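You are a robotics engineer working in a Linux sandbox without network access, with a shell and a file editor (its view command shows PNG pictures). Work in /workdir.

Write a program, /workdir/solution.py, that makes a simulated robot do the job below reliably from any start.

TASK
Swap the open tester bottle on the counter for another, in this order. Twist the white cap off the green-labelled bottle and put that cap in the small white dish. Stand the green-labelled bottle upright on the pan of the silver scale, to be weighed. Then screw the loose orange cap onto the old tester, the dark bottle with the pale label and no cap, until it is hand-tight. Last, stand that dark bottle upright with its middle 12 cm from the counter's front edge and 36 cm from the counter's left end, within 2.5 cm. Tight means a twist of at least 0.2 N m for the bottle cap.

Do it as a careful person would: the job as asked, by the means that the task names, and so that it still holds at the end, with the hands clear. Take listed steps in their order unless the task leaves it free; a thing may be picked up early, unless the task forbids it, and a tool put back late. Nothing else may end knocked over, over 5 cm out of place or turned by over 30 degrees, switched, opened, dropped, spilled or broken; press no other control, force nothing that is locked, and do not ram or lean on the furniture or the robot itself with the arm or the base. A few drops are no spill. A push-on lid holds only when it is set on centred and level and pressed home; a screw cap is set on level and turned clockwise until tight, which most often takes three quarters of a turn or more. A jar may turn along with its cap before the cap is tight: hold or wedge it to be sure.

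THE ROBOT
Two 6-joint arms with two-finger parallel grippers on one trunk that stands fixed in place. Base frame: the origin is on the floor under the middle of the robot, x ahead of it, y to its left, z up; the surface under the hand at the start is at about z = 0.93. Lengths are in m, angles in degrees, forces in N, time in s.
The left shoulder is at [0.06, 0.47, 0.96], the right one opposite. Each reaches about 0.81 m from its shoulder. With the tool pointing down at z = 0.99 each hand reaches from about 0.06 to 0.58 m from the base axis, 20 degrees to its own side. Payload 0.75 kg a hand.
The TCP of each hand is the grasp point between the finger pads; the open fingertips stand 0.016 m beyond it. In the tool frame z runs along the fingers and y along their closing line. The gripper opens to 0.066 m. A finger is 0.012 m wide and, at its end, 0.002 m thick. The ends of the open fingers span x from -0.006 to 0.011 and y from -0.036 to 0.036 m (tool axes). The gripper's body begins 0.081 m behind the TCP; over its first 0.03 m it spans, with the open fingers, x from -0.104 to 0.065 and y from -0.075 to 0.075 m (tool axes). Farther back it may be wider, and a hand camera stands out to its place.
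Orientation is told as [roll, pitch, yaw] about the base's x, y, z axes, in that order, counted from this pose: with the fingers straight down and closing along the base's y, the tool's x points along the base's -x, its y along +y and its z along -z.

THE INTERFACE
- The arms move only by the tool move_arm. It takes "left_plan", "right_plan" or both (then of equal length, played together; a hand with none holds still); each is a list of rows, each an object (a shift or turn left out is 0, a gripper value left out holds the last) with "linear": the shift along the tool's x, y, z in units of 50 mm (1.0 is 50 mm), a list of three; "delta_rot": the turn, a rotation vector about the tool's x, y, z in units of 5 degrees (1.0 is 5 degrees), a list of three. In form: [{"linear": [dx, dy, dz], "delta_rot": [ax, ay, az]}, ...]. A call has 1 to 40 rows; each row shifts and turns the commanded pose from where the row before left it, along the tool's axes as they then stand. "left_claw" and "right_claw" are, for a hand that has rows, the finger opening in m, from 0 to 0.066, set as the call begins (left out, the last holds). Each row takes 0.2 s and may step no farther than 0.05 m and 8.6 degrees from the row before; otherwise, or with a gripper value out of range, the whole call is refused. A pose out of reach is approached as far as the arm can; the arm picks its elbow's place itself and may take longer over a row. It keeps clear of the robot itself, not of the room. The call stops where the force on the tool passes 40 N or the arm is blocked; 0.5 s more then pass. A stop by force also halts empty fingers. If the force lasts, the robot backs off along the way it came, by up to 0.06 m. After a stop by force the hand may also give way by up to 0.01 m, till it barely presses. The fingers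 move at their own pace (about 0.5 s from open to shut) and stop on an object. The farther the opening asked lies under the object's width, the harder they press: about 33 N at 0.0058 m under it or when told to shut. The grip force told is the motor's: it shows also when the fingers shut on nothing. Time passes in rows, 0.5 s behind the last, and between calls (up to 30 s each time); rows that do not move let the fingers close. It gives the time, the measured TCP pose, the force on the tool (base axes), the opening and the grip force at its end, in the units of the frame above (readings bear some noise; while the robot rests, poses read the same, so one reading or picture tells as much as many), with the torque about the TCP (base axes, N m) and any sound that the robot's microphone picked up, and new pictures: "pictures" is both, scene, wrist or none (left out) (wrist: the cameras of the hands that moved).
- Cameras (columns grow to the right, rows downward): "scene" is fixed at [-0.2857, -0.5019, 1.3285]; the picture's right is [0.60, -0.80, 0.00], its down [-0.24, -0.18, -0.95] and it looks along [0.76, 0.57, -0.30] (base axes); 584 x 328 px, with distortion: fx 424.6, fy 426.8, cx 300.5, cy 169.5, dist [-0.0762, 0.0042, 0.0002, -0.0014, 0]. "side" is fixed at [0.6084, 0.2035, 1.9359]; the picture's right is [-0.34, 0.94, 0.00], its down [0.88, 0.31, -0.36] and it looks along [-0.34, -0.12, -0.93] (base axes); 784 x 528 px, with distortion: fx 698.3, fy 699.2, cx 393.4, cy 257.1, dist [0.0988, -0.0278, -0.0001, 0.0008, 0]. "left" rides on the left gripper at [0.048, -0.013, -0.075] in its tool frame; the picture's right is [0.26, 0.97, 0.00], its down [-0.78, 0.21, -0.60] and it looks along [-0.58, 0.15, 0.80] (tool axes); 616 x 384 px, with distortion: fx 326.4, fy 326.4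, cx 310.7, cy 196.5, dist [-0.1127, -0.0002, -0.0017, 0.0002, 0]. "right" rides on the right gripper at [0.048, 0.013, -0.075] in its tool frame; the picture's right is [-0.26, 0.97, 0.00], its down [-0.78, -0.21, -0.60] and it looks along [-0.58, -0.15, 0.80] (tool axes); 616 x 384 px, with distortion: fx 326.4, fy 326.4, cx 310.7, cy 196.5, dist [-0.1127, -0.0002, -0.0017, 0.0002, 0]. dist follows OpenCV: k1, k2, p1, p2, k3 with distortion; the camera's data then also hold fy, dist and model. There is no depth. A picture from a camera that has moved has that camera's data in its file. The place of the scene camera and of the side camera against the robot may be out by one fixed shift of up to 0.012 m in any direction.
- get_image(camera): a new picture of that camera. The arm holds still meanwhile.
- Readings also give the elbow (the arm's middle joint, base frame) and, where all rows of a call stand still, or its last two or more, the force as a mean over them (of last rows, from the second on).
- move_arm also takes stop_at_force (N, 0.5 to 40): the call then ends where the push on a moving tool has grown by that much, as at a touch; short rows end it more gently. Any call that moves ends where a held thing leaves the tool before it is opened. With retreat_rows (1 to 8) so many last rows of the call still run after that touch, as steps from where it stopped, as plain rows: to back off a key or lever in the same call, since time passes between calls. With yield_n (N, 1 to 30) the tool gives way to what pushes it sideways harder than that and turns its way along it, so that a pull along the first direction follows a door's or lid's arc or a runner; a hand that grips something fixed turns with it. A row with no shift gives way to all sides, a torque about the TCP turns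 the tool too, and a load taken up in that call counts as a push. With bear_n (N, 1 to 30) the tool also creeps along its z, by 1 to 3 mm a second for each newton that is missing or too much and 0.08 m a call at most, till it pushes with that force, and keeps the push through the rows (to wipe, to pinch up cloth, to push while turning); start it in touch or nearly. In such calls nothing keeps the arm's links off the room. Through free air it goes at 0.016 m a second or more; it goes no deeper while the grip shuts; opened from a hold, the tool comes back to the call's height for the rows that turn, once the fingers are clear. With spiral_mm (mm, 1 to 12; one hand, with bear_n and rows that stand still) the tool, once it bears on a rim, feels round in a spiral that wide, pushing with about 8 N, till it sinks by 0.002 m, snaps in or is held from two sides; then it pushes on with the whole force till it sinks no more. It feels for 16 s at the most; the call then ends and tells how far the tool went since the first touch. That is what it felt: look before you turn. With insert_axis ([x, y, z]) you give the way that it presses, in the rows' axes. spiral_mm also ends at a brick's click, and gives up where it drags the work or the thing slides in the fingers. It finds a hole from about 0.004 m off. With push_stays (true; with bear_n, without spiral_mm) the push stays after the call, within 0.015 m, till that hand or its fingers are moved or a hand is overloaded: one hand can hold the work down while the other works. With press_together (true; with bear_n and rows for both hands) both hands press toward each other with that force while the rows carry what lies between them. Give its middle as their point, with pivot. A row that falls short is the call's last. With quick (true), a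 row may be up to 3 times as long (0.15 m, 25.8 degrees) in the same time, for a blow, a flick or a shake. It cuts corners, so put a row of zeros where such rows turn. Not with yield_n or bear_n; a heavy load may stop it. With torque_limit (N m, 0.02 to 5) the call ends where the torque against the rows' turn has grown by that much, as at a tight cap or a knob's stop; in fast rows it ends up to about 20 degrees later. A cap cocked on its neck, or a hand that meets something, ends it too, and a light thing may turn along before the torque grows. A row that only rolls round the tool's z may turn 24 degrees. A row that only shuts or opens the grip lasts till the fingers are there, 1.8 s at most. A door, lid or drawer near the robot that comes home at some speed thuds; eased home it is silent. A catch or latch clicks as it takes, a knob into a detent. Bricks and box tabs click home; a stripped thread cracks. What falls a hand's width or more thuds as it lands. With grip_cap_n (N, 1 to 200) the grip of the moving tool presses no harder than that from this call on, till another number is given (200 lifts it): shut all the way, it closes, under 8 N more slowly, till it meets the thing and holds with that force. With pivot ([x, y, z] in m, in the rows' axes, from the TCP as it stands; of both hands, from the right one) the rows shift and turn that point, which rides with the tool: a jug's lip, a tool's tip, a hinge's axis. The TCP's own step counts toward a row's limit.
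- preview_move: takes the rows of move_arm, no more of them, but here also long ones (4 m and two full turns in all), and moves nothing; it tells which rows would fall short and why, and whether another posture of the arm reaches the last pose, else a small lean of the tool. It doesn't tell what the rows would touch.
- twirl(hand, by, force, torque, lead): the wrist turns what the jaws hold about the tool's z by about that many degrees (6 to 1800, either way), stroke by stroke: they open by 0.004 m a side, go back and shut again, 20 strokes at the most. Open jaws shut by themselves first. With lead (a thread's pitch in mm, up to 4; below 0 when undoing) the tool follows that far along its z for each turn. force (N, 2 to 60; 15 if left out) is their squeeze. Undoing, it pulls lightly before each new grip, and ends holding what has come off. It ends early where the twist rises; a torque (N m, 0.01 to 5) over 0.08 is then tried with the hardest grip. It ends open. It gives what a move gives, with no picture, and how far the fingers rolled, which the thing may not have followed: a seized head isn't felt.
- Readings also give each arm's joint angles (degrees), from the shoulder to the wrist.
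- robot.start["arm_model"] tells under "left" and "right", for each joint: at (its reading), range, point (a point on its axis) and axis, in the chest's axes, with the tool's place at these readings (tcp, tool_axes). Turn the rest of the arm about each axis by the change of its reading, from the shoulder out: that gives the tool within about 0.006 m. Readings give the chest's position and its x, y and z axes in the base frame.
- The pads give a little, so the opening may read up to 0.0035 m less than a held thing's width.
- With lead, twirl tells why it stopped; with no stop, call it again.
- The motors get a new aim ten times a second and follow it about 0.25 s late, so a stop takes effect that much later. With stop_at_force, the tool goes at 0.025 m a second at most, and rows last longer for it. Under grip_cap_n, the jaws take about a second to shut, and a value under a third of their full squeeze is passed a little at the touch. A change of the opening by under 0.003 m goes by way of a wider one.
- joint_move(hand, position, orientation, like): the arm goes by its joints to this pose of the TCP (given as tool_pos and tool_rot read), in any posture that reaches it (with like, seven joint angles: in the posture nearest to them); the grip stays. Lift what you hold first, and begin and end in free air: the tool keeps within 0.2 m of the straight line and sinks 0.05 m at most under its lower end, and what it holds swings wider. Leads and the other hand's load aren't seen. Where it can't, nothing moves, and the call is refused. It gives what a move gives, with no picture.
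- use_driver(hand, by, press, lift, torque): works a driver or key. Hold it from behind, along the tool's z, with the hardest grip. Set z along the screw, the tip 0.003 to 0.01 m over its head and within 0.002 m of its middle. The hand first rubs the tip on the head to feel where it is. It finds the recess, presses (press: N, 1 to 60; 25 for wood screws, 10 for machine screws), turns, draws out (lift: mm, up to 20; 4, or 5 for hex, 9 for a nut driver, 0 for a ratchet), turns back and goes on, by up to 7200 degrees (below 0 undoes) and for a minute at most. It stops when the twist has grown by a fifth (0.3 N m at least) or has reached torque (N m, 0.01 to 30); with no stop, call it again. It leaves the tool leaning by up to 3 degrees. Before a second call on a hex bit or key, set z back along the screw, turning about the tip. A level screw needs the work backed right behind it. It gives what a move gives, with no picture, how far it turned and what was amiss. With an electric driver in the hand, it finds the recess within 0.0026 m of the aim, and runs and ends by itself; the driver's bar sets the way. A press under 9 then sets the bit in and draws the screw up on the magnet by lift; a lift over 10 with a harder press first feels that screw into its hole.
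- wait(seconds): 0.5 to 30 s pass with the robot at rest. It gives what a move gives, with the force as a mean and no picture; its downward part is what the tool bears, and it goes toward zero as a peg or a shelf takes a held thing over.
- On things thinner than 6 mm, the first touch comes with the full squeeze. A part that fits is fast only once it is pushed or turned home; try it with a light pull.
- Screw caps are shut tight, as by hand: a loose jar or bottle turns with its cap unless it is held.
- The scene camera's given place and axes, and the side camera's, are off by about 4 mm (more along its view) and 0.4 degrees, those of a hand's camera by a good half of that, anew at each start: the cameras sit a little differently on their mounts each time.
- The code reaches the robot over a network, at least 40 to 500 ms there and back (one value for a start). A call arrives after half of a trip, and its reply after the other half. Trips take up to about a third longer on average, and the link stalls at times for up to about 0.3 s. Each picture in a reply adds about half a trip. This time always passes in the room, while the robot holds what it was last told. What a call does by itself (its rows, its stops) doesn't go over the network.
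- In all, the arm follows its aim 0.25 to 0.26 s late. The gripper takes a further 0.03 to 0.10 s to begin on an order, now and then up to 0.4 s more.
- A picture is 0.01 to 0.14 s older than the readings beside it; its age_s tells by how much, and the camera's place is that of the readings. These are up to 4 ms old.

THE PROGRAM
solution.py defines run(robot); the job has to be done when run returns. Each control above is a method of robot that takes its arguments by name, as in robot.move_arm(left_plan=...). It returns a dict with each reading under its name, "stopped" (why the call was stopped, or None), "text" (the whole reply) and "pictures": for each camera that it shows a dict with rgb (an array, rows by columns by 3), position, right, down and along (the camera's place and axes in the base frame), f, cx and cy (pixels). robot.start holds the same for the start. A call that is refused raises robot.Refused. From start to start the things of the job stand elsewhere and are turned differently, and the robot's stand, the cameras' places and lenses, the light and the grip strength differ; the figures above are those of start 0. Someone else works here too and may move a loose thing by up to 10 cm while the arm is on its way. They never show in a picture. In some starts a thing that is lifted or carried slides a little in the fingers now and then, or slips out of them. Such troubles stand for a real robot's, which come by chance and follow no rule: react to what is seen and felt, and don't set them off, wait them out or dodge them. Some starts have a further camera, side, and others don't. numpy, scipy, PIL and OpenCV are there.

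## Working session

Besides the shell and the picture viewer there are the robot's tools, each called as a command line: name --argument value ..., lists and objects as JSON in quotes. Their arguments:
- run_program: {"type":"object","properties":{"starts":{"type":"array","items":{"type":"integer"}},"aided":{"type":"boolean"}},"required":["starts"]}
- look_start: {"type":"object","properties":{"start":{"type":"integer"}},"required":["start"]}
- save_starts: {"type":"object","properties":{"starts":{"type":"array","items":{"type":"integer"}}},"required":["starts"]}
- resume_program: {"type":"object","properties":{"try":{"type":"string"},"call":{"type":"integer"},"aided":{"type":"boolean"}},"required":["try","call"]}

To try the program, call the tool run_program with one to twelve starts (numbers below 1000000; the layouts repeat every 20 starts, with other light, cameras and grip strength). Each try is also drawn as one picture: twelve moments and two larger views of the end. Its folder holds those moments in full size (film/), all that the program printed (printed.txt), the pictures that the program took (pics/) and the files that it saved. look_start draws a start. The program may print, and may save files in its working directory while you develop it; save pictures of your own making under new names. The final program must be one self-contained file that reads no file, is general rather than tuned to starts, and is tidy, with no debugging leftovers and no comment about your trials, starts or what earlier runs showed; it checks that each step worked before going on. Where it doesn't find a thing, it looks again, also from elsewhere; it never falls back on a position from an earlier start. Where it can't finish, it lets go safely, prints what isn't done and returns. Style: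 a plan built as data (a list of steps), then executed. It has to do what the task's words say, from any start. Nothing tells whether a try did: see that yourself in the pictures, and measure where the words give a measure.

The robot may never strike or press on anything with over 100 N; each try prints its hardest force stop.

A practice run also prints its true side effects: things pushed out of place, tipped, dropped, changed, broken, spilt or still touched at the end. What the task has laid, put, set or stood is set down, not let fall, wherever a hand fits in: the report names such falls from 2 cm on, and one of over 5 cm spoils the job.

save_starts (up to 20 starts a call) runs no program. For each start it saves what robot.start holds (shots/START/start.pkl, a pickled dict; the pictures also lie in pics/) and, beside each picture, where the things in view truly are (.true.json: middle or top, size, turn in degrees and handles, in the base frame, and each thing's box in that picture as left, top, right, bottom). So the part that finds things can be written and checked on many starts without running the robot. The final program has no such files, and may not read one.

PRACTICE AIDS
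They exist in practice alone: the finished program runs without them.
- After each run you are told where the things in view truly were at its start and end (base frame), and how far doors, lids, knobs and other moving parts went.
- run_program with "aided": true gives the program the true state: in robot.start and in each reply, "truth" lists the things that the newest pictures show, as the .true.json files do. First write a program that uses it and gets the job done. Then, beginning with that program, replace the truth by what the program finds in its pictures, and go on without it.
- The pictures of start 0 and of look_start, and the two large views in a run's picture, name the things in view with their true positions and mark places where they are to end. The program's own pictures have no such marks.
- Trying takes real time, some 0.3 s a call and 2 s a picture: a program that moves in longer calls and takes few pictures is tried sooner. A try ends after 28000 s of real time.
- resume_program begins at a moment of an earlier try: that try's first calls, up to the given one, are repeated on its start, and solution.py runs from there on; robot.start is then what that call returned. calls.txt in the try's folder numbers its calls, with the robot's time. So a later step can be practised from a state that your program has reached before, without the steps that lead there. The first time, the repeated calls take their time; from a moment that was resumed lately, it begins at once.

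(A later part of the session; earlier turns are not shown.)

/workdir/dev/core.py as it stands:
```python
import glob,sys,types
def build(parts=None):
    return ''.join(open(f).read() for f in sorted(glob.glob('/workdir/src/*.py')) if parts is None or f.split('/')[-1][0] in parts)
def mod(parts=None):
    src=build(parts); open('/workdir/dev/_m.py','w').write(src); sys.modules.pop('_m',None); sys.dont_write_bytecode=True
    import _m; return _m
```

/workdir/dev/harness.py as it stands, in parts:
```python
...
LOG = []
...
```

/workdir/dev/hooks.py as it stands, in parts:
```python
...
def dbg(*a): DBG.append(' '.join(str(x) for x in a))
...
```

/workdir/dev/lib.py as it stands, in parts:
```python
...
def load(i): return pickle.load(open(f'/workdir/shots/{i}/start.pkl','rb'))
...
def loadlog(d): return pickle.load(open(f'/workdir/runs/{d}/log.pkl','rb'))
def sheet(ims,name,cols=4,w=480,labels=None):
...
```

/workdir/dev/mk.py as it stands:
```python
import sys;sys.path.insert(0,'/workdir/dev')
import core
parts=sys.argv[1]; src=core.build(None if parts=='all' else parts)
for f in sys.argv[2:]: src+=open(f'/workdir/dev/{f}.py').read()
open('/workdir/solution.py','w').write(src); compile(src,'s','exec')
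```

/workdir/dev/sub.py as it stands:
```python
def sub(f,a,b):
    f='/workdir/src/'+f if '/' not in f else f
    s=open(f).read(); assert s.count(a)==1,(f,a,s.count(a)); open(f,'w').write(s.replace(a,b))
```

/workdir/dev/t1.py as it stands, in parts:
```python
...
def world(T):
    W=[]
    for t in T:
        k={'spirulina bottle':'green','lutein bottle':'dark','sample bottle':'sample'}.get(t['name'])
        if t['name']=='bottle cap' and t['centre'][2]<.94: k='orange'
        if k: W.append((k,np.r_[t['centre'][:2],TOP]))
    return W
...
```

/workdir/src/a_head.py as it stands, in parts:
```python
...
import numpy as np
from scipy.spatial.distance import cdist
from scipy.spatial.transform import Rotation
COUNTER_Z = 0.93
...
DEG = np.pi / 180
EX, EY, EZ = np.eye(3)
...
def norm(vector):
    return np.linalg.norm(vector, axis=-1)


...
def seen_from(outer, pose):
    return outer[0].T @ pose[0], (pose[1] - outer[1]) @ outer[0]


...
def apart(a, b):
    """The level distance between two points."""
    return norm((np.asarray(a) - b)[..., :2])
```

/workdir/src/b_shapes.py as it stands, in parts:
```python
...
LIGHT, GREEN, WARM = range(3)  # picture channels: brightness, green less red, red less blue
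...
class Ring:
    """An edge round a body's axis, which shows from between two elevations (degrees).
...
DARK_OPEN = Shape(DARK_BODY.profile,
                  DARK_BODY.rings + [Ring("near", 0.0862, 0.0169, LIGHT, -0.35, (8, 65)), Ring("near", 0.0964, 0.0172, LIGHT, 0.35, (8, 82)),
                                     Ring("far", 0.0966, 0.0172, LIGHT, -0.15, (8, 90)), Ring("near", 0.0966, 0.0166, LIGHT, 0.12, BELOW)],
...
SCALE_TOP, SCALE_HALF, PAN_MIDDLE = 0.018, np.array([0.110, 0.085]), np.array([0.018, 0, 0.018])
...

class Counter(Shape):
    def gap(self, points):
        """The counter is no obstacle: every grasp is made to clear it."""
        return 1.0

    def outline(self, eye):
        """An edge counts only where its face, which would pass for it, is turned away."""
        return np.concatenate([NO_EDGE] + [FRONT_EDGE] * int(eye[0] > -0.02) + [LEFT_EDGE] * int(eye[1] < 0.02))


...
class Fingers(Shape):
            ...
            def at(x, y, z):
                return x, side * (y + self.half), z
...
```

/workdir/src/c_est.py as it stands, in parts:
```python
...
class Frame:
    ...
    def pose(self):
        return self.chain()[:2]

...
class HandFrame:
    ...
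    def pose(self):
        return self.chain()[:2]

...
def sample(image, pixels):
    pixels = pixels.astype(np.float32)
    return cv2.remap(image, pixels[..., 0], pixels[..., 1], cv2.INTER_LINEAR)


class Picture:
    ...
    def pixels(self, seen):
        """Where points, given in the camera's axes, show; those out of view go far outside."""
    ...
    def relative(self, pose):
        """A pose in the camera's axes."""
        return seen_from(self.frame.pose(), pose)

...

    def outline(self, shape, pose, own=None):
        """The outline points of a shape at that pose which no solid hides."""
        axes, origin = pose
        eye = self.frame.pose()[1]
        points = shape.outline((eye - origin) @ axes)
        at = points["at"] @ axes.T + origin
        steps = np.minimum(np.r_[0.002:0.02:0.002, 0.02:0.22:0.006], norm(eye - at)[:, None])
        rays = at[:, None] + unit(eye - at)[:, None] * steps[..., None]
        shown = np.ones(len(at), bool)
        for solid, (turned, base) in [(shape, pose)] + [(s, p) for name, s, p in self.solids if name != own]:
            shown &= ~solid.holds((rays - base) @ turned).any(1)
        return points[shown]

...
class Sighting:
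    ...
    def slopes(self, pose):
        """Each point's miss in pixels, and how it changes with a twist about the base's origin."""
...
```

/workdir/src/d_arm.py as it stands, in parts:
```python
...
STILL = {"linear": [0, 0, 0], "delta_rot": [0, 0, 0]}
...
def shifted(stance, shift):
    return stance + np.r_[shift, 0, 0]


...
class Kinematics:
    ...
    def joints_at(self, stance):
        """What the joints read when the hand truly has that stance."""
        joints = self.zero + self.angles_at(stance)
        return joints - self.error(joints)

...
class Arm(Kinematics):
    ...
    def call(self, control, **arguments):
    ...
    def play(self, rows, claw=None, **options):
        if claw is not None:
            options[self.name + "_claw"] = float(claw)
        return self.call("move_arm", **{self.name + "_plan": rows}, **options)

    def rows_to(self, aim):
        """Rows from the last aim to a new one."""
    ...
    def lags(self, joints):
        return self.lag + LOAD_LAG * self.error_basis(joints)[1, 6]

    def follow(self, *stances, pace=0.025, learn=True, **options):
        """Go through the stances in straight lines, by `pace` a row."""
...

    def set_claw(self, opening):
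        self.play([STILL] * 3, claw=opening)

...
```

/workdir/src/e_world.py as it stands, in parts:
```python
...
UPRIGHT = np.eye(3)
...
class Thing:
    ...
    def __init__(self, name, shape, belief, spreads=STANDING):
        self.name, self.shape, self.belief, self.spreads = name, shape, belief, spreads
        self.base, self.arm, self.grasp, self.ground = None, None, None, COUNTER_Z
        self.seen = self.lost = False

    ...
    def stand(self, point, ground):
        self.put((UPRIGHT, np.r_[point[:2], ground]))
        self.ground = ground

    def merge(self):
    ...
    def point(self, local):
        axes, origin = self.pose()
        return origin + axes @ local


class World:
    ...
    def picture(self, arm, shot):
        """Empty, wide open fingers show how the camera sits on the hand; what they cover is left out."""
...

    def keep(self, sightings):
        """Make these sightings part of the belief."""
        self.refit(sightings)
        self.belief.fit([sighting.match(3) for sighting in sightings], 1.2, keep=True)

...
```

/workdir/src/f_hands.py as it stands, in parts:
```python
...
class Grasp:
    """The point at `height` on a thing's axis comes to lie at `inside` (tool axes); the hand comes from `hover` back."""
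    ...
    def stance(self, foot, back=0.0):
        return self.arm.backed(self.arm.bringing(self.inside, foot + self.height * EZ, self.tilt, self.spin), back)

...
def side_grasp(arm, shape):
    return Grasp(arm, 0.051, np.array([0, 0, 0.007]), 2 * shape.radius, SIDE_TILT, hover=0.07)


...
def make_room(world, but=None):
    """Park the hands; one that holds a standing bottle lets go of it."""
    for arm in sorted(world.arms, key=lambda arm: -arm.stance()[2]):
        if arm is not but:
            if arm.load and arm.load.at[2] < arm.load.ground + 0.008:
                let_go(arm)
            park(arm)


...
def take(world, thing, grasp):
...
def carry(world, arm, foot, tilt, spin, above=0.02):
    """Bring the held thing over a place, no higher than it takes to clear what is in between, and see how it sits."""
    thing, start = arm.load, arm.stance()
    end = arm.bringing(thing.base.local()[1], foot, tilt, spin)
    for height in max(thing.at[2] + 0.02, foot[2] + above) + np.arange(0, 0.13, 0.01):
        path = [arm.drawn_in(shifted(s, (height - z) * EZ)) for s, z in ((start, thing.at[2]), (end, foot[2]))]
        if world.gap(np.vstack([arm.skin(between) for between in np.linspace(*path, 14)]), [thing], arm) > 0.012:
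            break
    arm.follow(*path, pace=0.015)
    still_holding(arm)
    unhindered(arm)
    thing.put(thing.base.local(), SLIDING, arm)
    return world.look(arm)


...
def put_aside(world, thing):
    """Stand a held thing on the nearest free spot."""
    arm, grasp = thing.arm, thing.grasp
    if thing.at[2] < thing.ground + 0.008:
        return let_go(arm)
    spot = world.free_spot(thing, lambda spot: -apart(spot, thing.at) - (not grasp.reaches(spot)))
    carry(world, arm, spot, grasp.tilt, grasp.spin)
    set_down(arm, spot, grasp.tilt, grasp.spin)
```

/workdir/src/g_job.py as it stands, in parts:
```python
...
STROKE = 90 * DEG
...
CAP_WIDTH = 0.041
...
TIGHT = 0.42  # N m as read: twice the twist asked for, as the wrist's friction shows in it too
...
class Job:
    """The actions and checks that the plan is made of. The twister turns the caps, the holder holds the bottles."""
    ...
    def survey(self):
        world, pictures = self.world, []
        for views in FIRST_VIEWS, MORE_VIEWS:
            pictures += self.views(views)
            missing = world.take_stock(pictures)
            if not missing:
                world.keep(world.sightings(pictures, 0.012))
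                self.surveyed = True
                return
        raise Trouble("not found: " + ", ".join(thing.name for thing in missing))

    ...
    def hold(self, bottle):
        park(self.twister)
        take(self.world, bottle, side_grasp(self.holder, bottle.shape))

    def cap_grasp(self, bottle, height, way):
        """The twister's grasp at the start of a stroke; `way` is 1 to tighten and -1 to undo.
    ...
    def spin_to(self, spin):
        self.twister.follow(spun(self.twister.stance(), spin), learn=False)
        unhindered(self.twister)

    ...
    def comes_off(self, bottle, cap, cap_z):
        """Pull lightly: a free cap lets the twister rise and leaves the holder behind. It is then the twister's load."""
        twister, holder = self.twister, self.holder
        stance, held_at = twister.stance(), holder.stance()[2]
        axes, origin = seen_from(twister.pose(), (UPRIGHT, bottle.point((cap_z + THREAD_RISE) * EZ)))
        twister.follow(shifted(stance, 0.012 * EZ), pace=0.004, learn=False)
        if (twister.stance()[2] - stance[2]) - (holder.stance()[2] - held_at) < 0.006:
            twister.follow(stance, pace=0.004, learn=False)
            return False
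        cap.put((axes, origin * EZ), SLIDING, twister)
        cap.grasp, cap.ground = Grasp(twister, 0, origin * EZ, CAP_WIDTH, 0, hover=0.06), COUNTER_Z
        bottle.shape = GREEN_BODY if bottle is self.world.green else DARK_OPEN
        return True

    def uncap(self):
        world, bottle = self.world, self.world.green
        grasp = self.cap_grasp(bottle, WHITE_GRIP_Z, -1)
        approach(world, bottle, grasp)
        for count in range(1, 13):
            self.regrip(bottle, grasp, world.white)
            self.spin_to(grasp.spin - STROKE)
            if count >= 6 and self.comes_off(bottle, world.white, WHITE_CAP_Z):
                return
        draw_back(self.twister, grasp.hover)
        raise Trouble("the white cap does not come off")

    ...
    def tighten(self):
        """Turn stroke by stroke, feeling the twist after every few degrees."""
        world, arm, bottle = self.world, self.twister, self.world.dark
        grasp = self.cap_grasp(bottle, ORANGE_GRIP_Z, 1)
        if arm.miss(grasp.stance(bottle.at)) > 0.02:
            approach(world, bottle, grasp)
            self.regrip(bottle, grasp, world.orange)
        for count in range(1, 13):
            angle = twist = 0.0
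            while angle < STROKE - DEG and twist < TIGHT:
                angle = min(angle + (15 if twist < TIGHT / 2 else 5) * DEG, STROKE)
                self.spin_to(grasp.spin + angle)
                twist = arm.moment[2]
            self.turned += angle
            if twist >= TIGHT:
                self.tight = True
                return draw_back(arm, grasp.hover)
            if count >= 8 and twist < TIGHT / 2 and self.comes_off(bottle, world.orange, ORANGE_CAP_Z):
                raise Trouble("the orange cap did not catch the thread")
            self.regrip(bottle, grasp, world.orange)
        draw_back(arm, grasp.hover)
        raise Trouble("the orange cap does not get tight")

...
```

View /workdir/v/a.png

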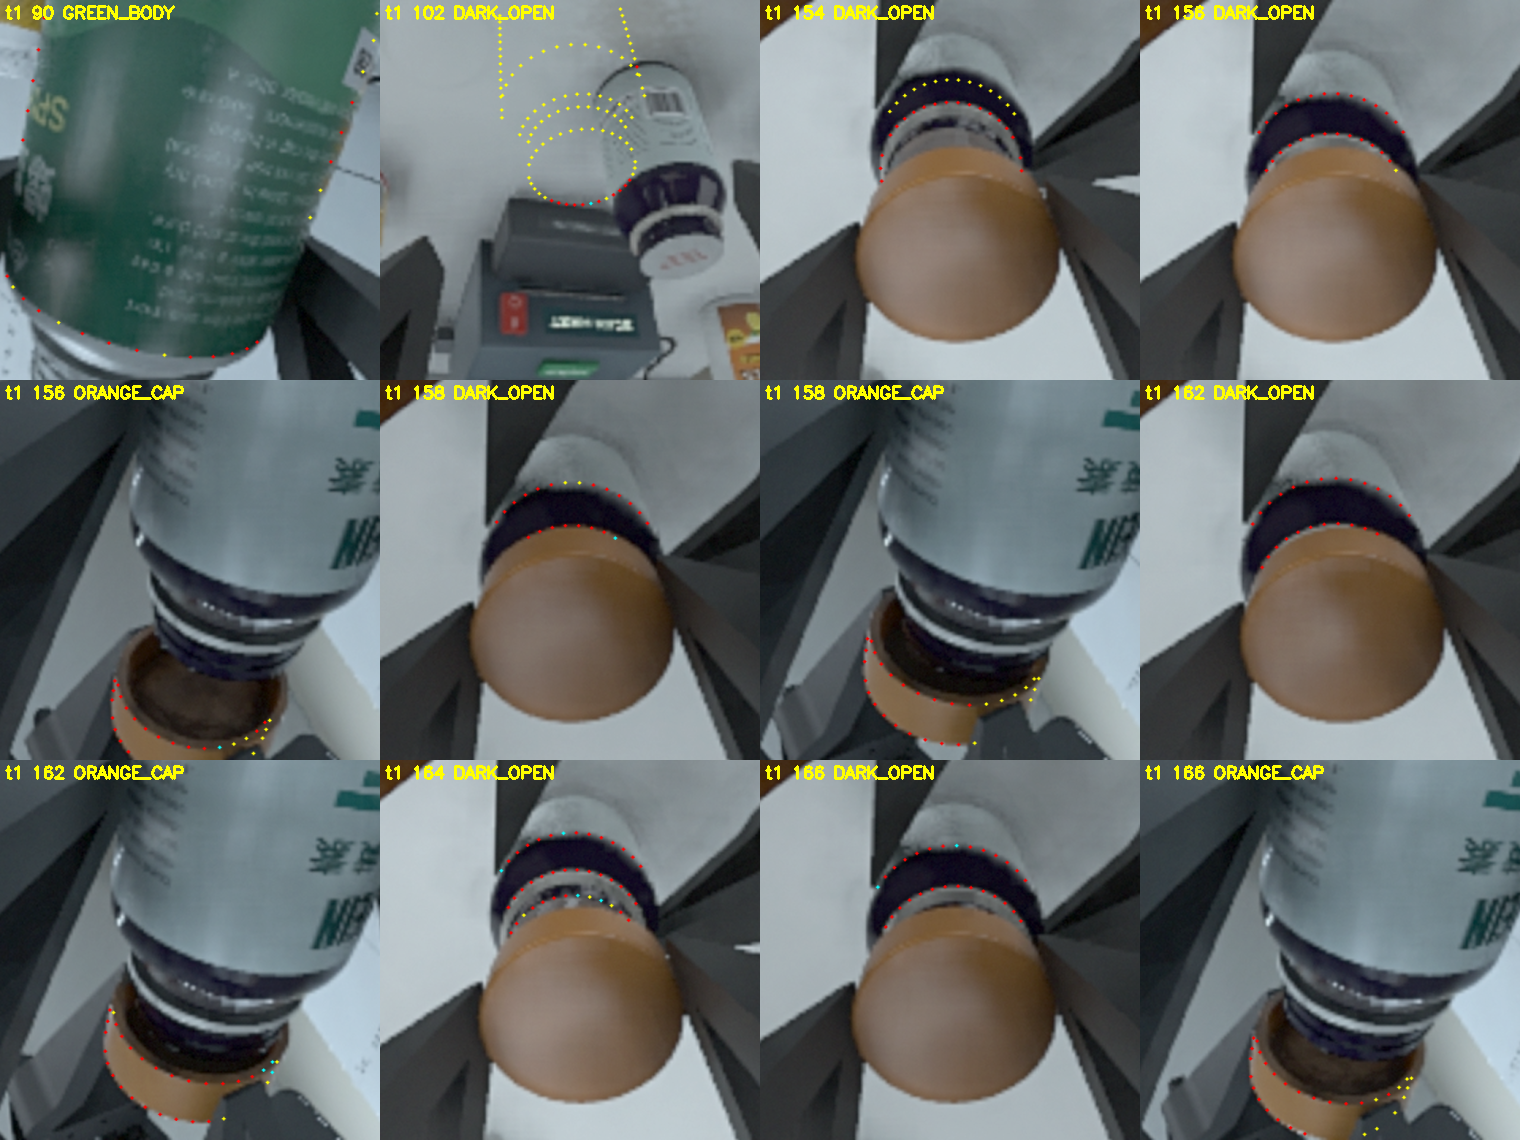

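```bash
cd /workdir; python3 - <<'E'
import sys; sys.path.insert(0,'dev')
from sub import sub
sub('b_shapes.py','Ring("near", 0.0964, 0.0172, LIGHT, 0.35, (8, 82))','Ring("near", 0.0964, 0.0172, LIGHT, 0.35, (8, 65))')
sub('b_shapes.py','''class Counter(Shape):
    def gap(self, points):
        """The counter is no obstacle: every grasp is made to clear it."""
        return 1.0
''','''CELL = 0.008
CELLS = np.stack(np.meshgrid(np.arange(0, 0.56, CELL), np.arange(0, -1.0, -CELL), [0.0], indexing="ij"), -1)[:, :, 0]
CLUTTER_HEIGHT = 0.12


class Counter(Shape):
    """The counter's edges, and for each cell of its top the room up to whatever else stands there."""
    room = np.ones(CELLS.shape[:2])

    def gap(self, points):
        cells = np.clip(np.round(points[:, :2] * [1, -1] / CELL).astype(int), 0, np.array(self.room.shape) - 1)
        return np.hypot(self.room[cells[:, 0], cells[:, 1]], np.maximum(points[:, 2] - CLUTTER_HEIGHT, 0)).min()
''')
sub('c_est.py','''    def outline(self, shape, pose, own=None):
        """The outline points''','''    def plain(self, points):
        """Which of these points show, and as a plain, pale surface."""
        light, green, warm = (cv2.GaussianBlur(channel, (0, 0), 1.5) for channel in self.channels)
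        plain = (norm(self.slopes[1.8][LIGHT]) < 0.06) & (light > 0.55) & (np.hypot(green, warm) < 0.05) & (self.clear > 0.5)
        plain = cv2.morphologyEx(plain.astype(np.uint8), cv2.MORPH_OPEN, np.ones((21, 21), np.uint8))
        return sample(plain.astype(np.float32), self.pixels(self.relative((np.eye(3), points))[1])) > 0.9

    def outline(self, shape, pose, own=None):
        """The outline points''')
sub('e_world.py','''    def keep(self, sightings):''','''    def chart(self, pictures):
        """Take every cell that no picture shows bare, and that no known thing explains, for an obstacle."""
        cells = self.counter.point(CELLS)
        bare = np.any([picture.plain(cells) for picture in pictures], 0) | (CELLS[..., 0] < 0.03) | (CELLS[..., 1] > -0.03)
        self.bare0 = bare.copy()
        for thing in self.green, self.dark, self.orange, self.dish:
            bare |= apart(cells, thing.at) < thing.shape.radius + 0.03
        bare |= (abs(seen_from(self.scale.pose(), (UPRIGHT, cells))[1][..., :2]) < SCALE_HALF + 0.03).all(2)
        self.counter.shape.room = distance_transform_edt(binary_closing(bare, iterations=2) | bare) * CELL

    def keep(self, sightings):''')
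sub('e_world.py','return origin + axes @ local','return origin + local @ axes.T')
sub('a_head.py','from scipy.spatial.distance','from scipy.ndimage import binary_closing, distance_transform_edt\nfrom scipy.spatial.distance')
sub('g_job.py','''                self.surveyed = True
''','''                world.chart(pictures)
                self.surveyed = True
''')
# rest, lifted
sub('d_arm.py','''    def set_claw(self, opening):''','''    def rest(self, depth):
        """Aim a little below where the hand is; an aim left ahead of it would make the arm creep."""
        joints = self.joints + self.joints_at(shifted(self.stance(), -depth * EZ)) - self.joints_at(self.stance())
        self.play(self.rows_to(joints + self.lags(joints).mean(0)))

    def set_claw(self, opening):''')
sub('g_job.py','''        take(self.world, bottle, side_grasp(self.holder, bottle.shape))
''','''        take(self.world, bottle, side_grasp(self.holder, bottle.shape))
        self.holder.rest(0.003)
''')
sub('e_world.py','self.seen = self.lost = False','self.seen = self.lost = self.lifted = False')
sub('e_world.py','''        self.ground = ground
''','''        self.ground, self.lifted = ground, False
''')
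sub('f_hands.py','if arm.load and arm.load.at[2] < arm.load.ground + 0.008:','if arm.load and not arm.load.lifted:')
sub('f_hands.py','if thing.at[2] < thing.ground + 0.008:','if not thing.lifted:')
sub('f_hands.py','''    arm.follow(*path, pace=0.015)
''','''    thing.lifted = True
    arm.follow(*path, pace=0.015)
''')
sub('g_job.py','cap.grasp, cap.ground = Grasp(twister, 0, origin * EZ, CAP_WIDTH, 0, hover=0.06), COUNTER_Z','cap.grasp, cap.lifted = Grasp(twister, 0, origin * EZ, CAP_WIDTH, 0, hover=0.06), True')
sub('g_job.py','''        for count in range(1, 13):
            angle = twist = 0.0
            while angle < STROKE - DEG and twist < TIGHT:
                angle = min(angle + (15 if twist < TIGHT / 2 else 5) * DEG, STROKE)
                self.spin_to(grasp.spin + angle)
                twist = arm.moment[2]
''','''        twist = 0.0
        for count in range(1, 13):
            angle = 0.0
            while angle < STROKE - DEG and twist < TIGHT:
                angle = min(angle + (15 if twist < 0.17 else 5) * DEG, STROKE)
                self.spin_to(grasp.spin + angle)
                twist = max(arm.moment[2], 0.9 * twist)
''')
E
cat > dev/ch.py <<'E'
import sys;sys.path.insert(0,'/workdir/dev')
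import lib,core,types,numpy as np,cv2
m=types.ModuleType('sol'); sys.modules['sol']=m; exec(compile(core.build(),'sol','exec'),m.__dict__)
def survey(d):
    L=lib.loadlog(d)
    class R:
        start=L[0][2]; i=0
        class Refused(Exception): pass
        def __getattr__(s,n):
            def f(**k):
                R.i+=1; return L[R.i][2]
            return f
    J=m.Job(R()); J.survey(); return J,L,R.i
if __name__=='__main__':
  ims=[]
  for d in sys.argv[1:]:
    J,L,i=survey(d); W=J.world; room=W.counter.shape.room
    im=np.dstack([np.where(room==0,0,np.where(W.bare0,255,150))]*3).astype(np.uint8); im=cv2.resize(im,None,fx=4,fy=4,interpolation=0)
    T={(t['name'],tuple(t['centre'])):t for n,k,r in L[:i+1] for t in r.get('truth',[]) if 'centre' in t and 'bottle' in t['name'] or 'dish' in t['name']}
    for t in T.values():
        c=(np.array(t['centre'])-W.counter.at)/m.CELL*4; cv2.circle(im,(int(-c[1]),int(c[0])),int(t['size'][0]/m.CELL*2),(255,0,0),1)
    ims.append(im[::-1])
  lib.sheet(ims,'a',3,500,sys.argv[1:])
E
time python3 dev/ch.py 011_start{0,1,2,4,6,7}
```

```text
real	1m28.975s
user	1m28.801s
sys	0m0.327s
```

View /workdir/v/a.png

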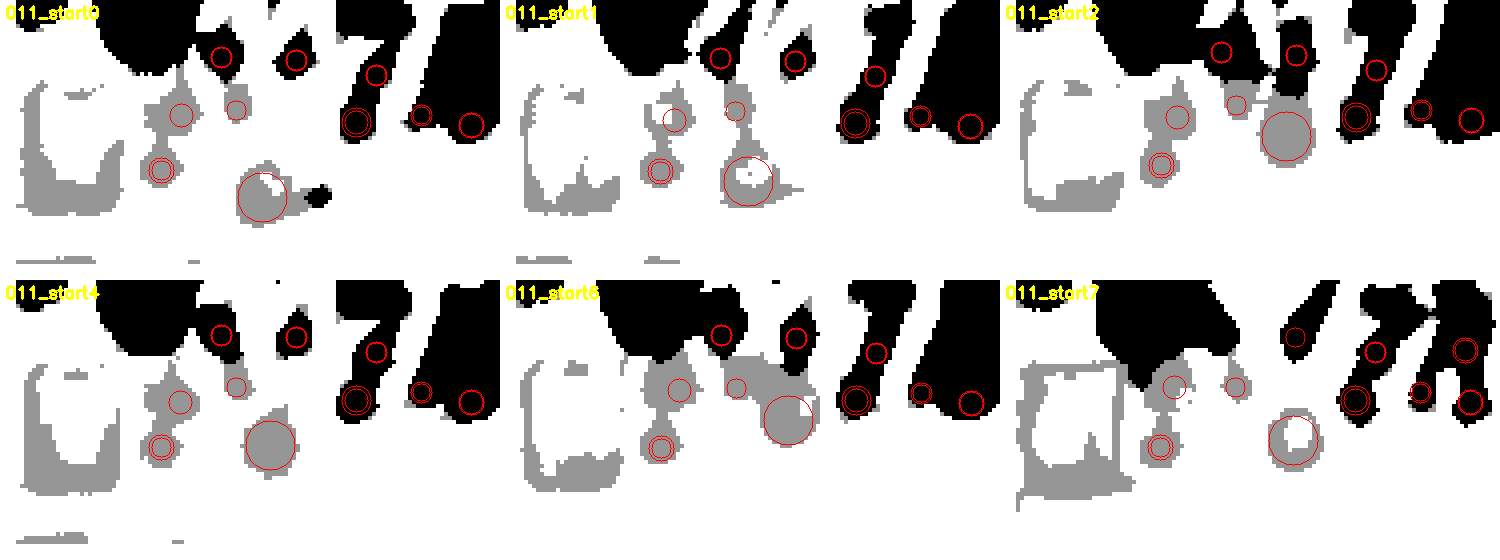

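```bash
cd /workdir; sed -i '/self.bare0 = bare.copy()/d' src/e_world.py; cat >> dev/hooks.py <<'E'
_db=draw_back
def draw_back(arm,*a):
    if arm.moment[2]>.3 and not arm.load: arm.call('move_arm',pictures='wrist',left_plan=[STILL],right_plan=[STILL]); dbg('  tightpic',len(LOG)-1)
    _db(arm,*a)
E
python3 dev/mk.py all hooks harness
```

```text
(no output)
```

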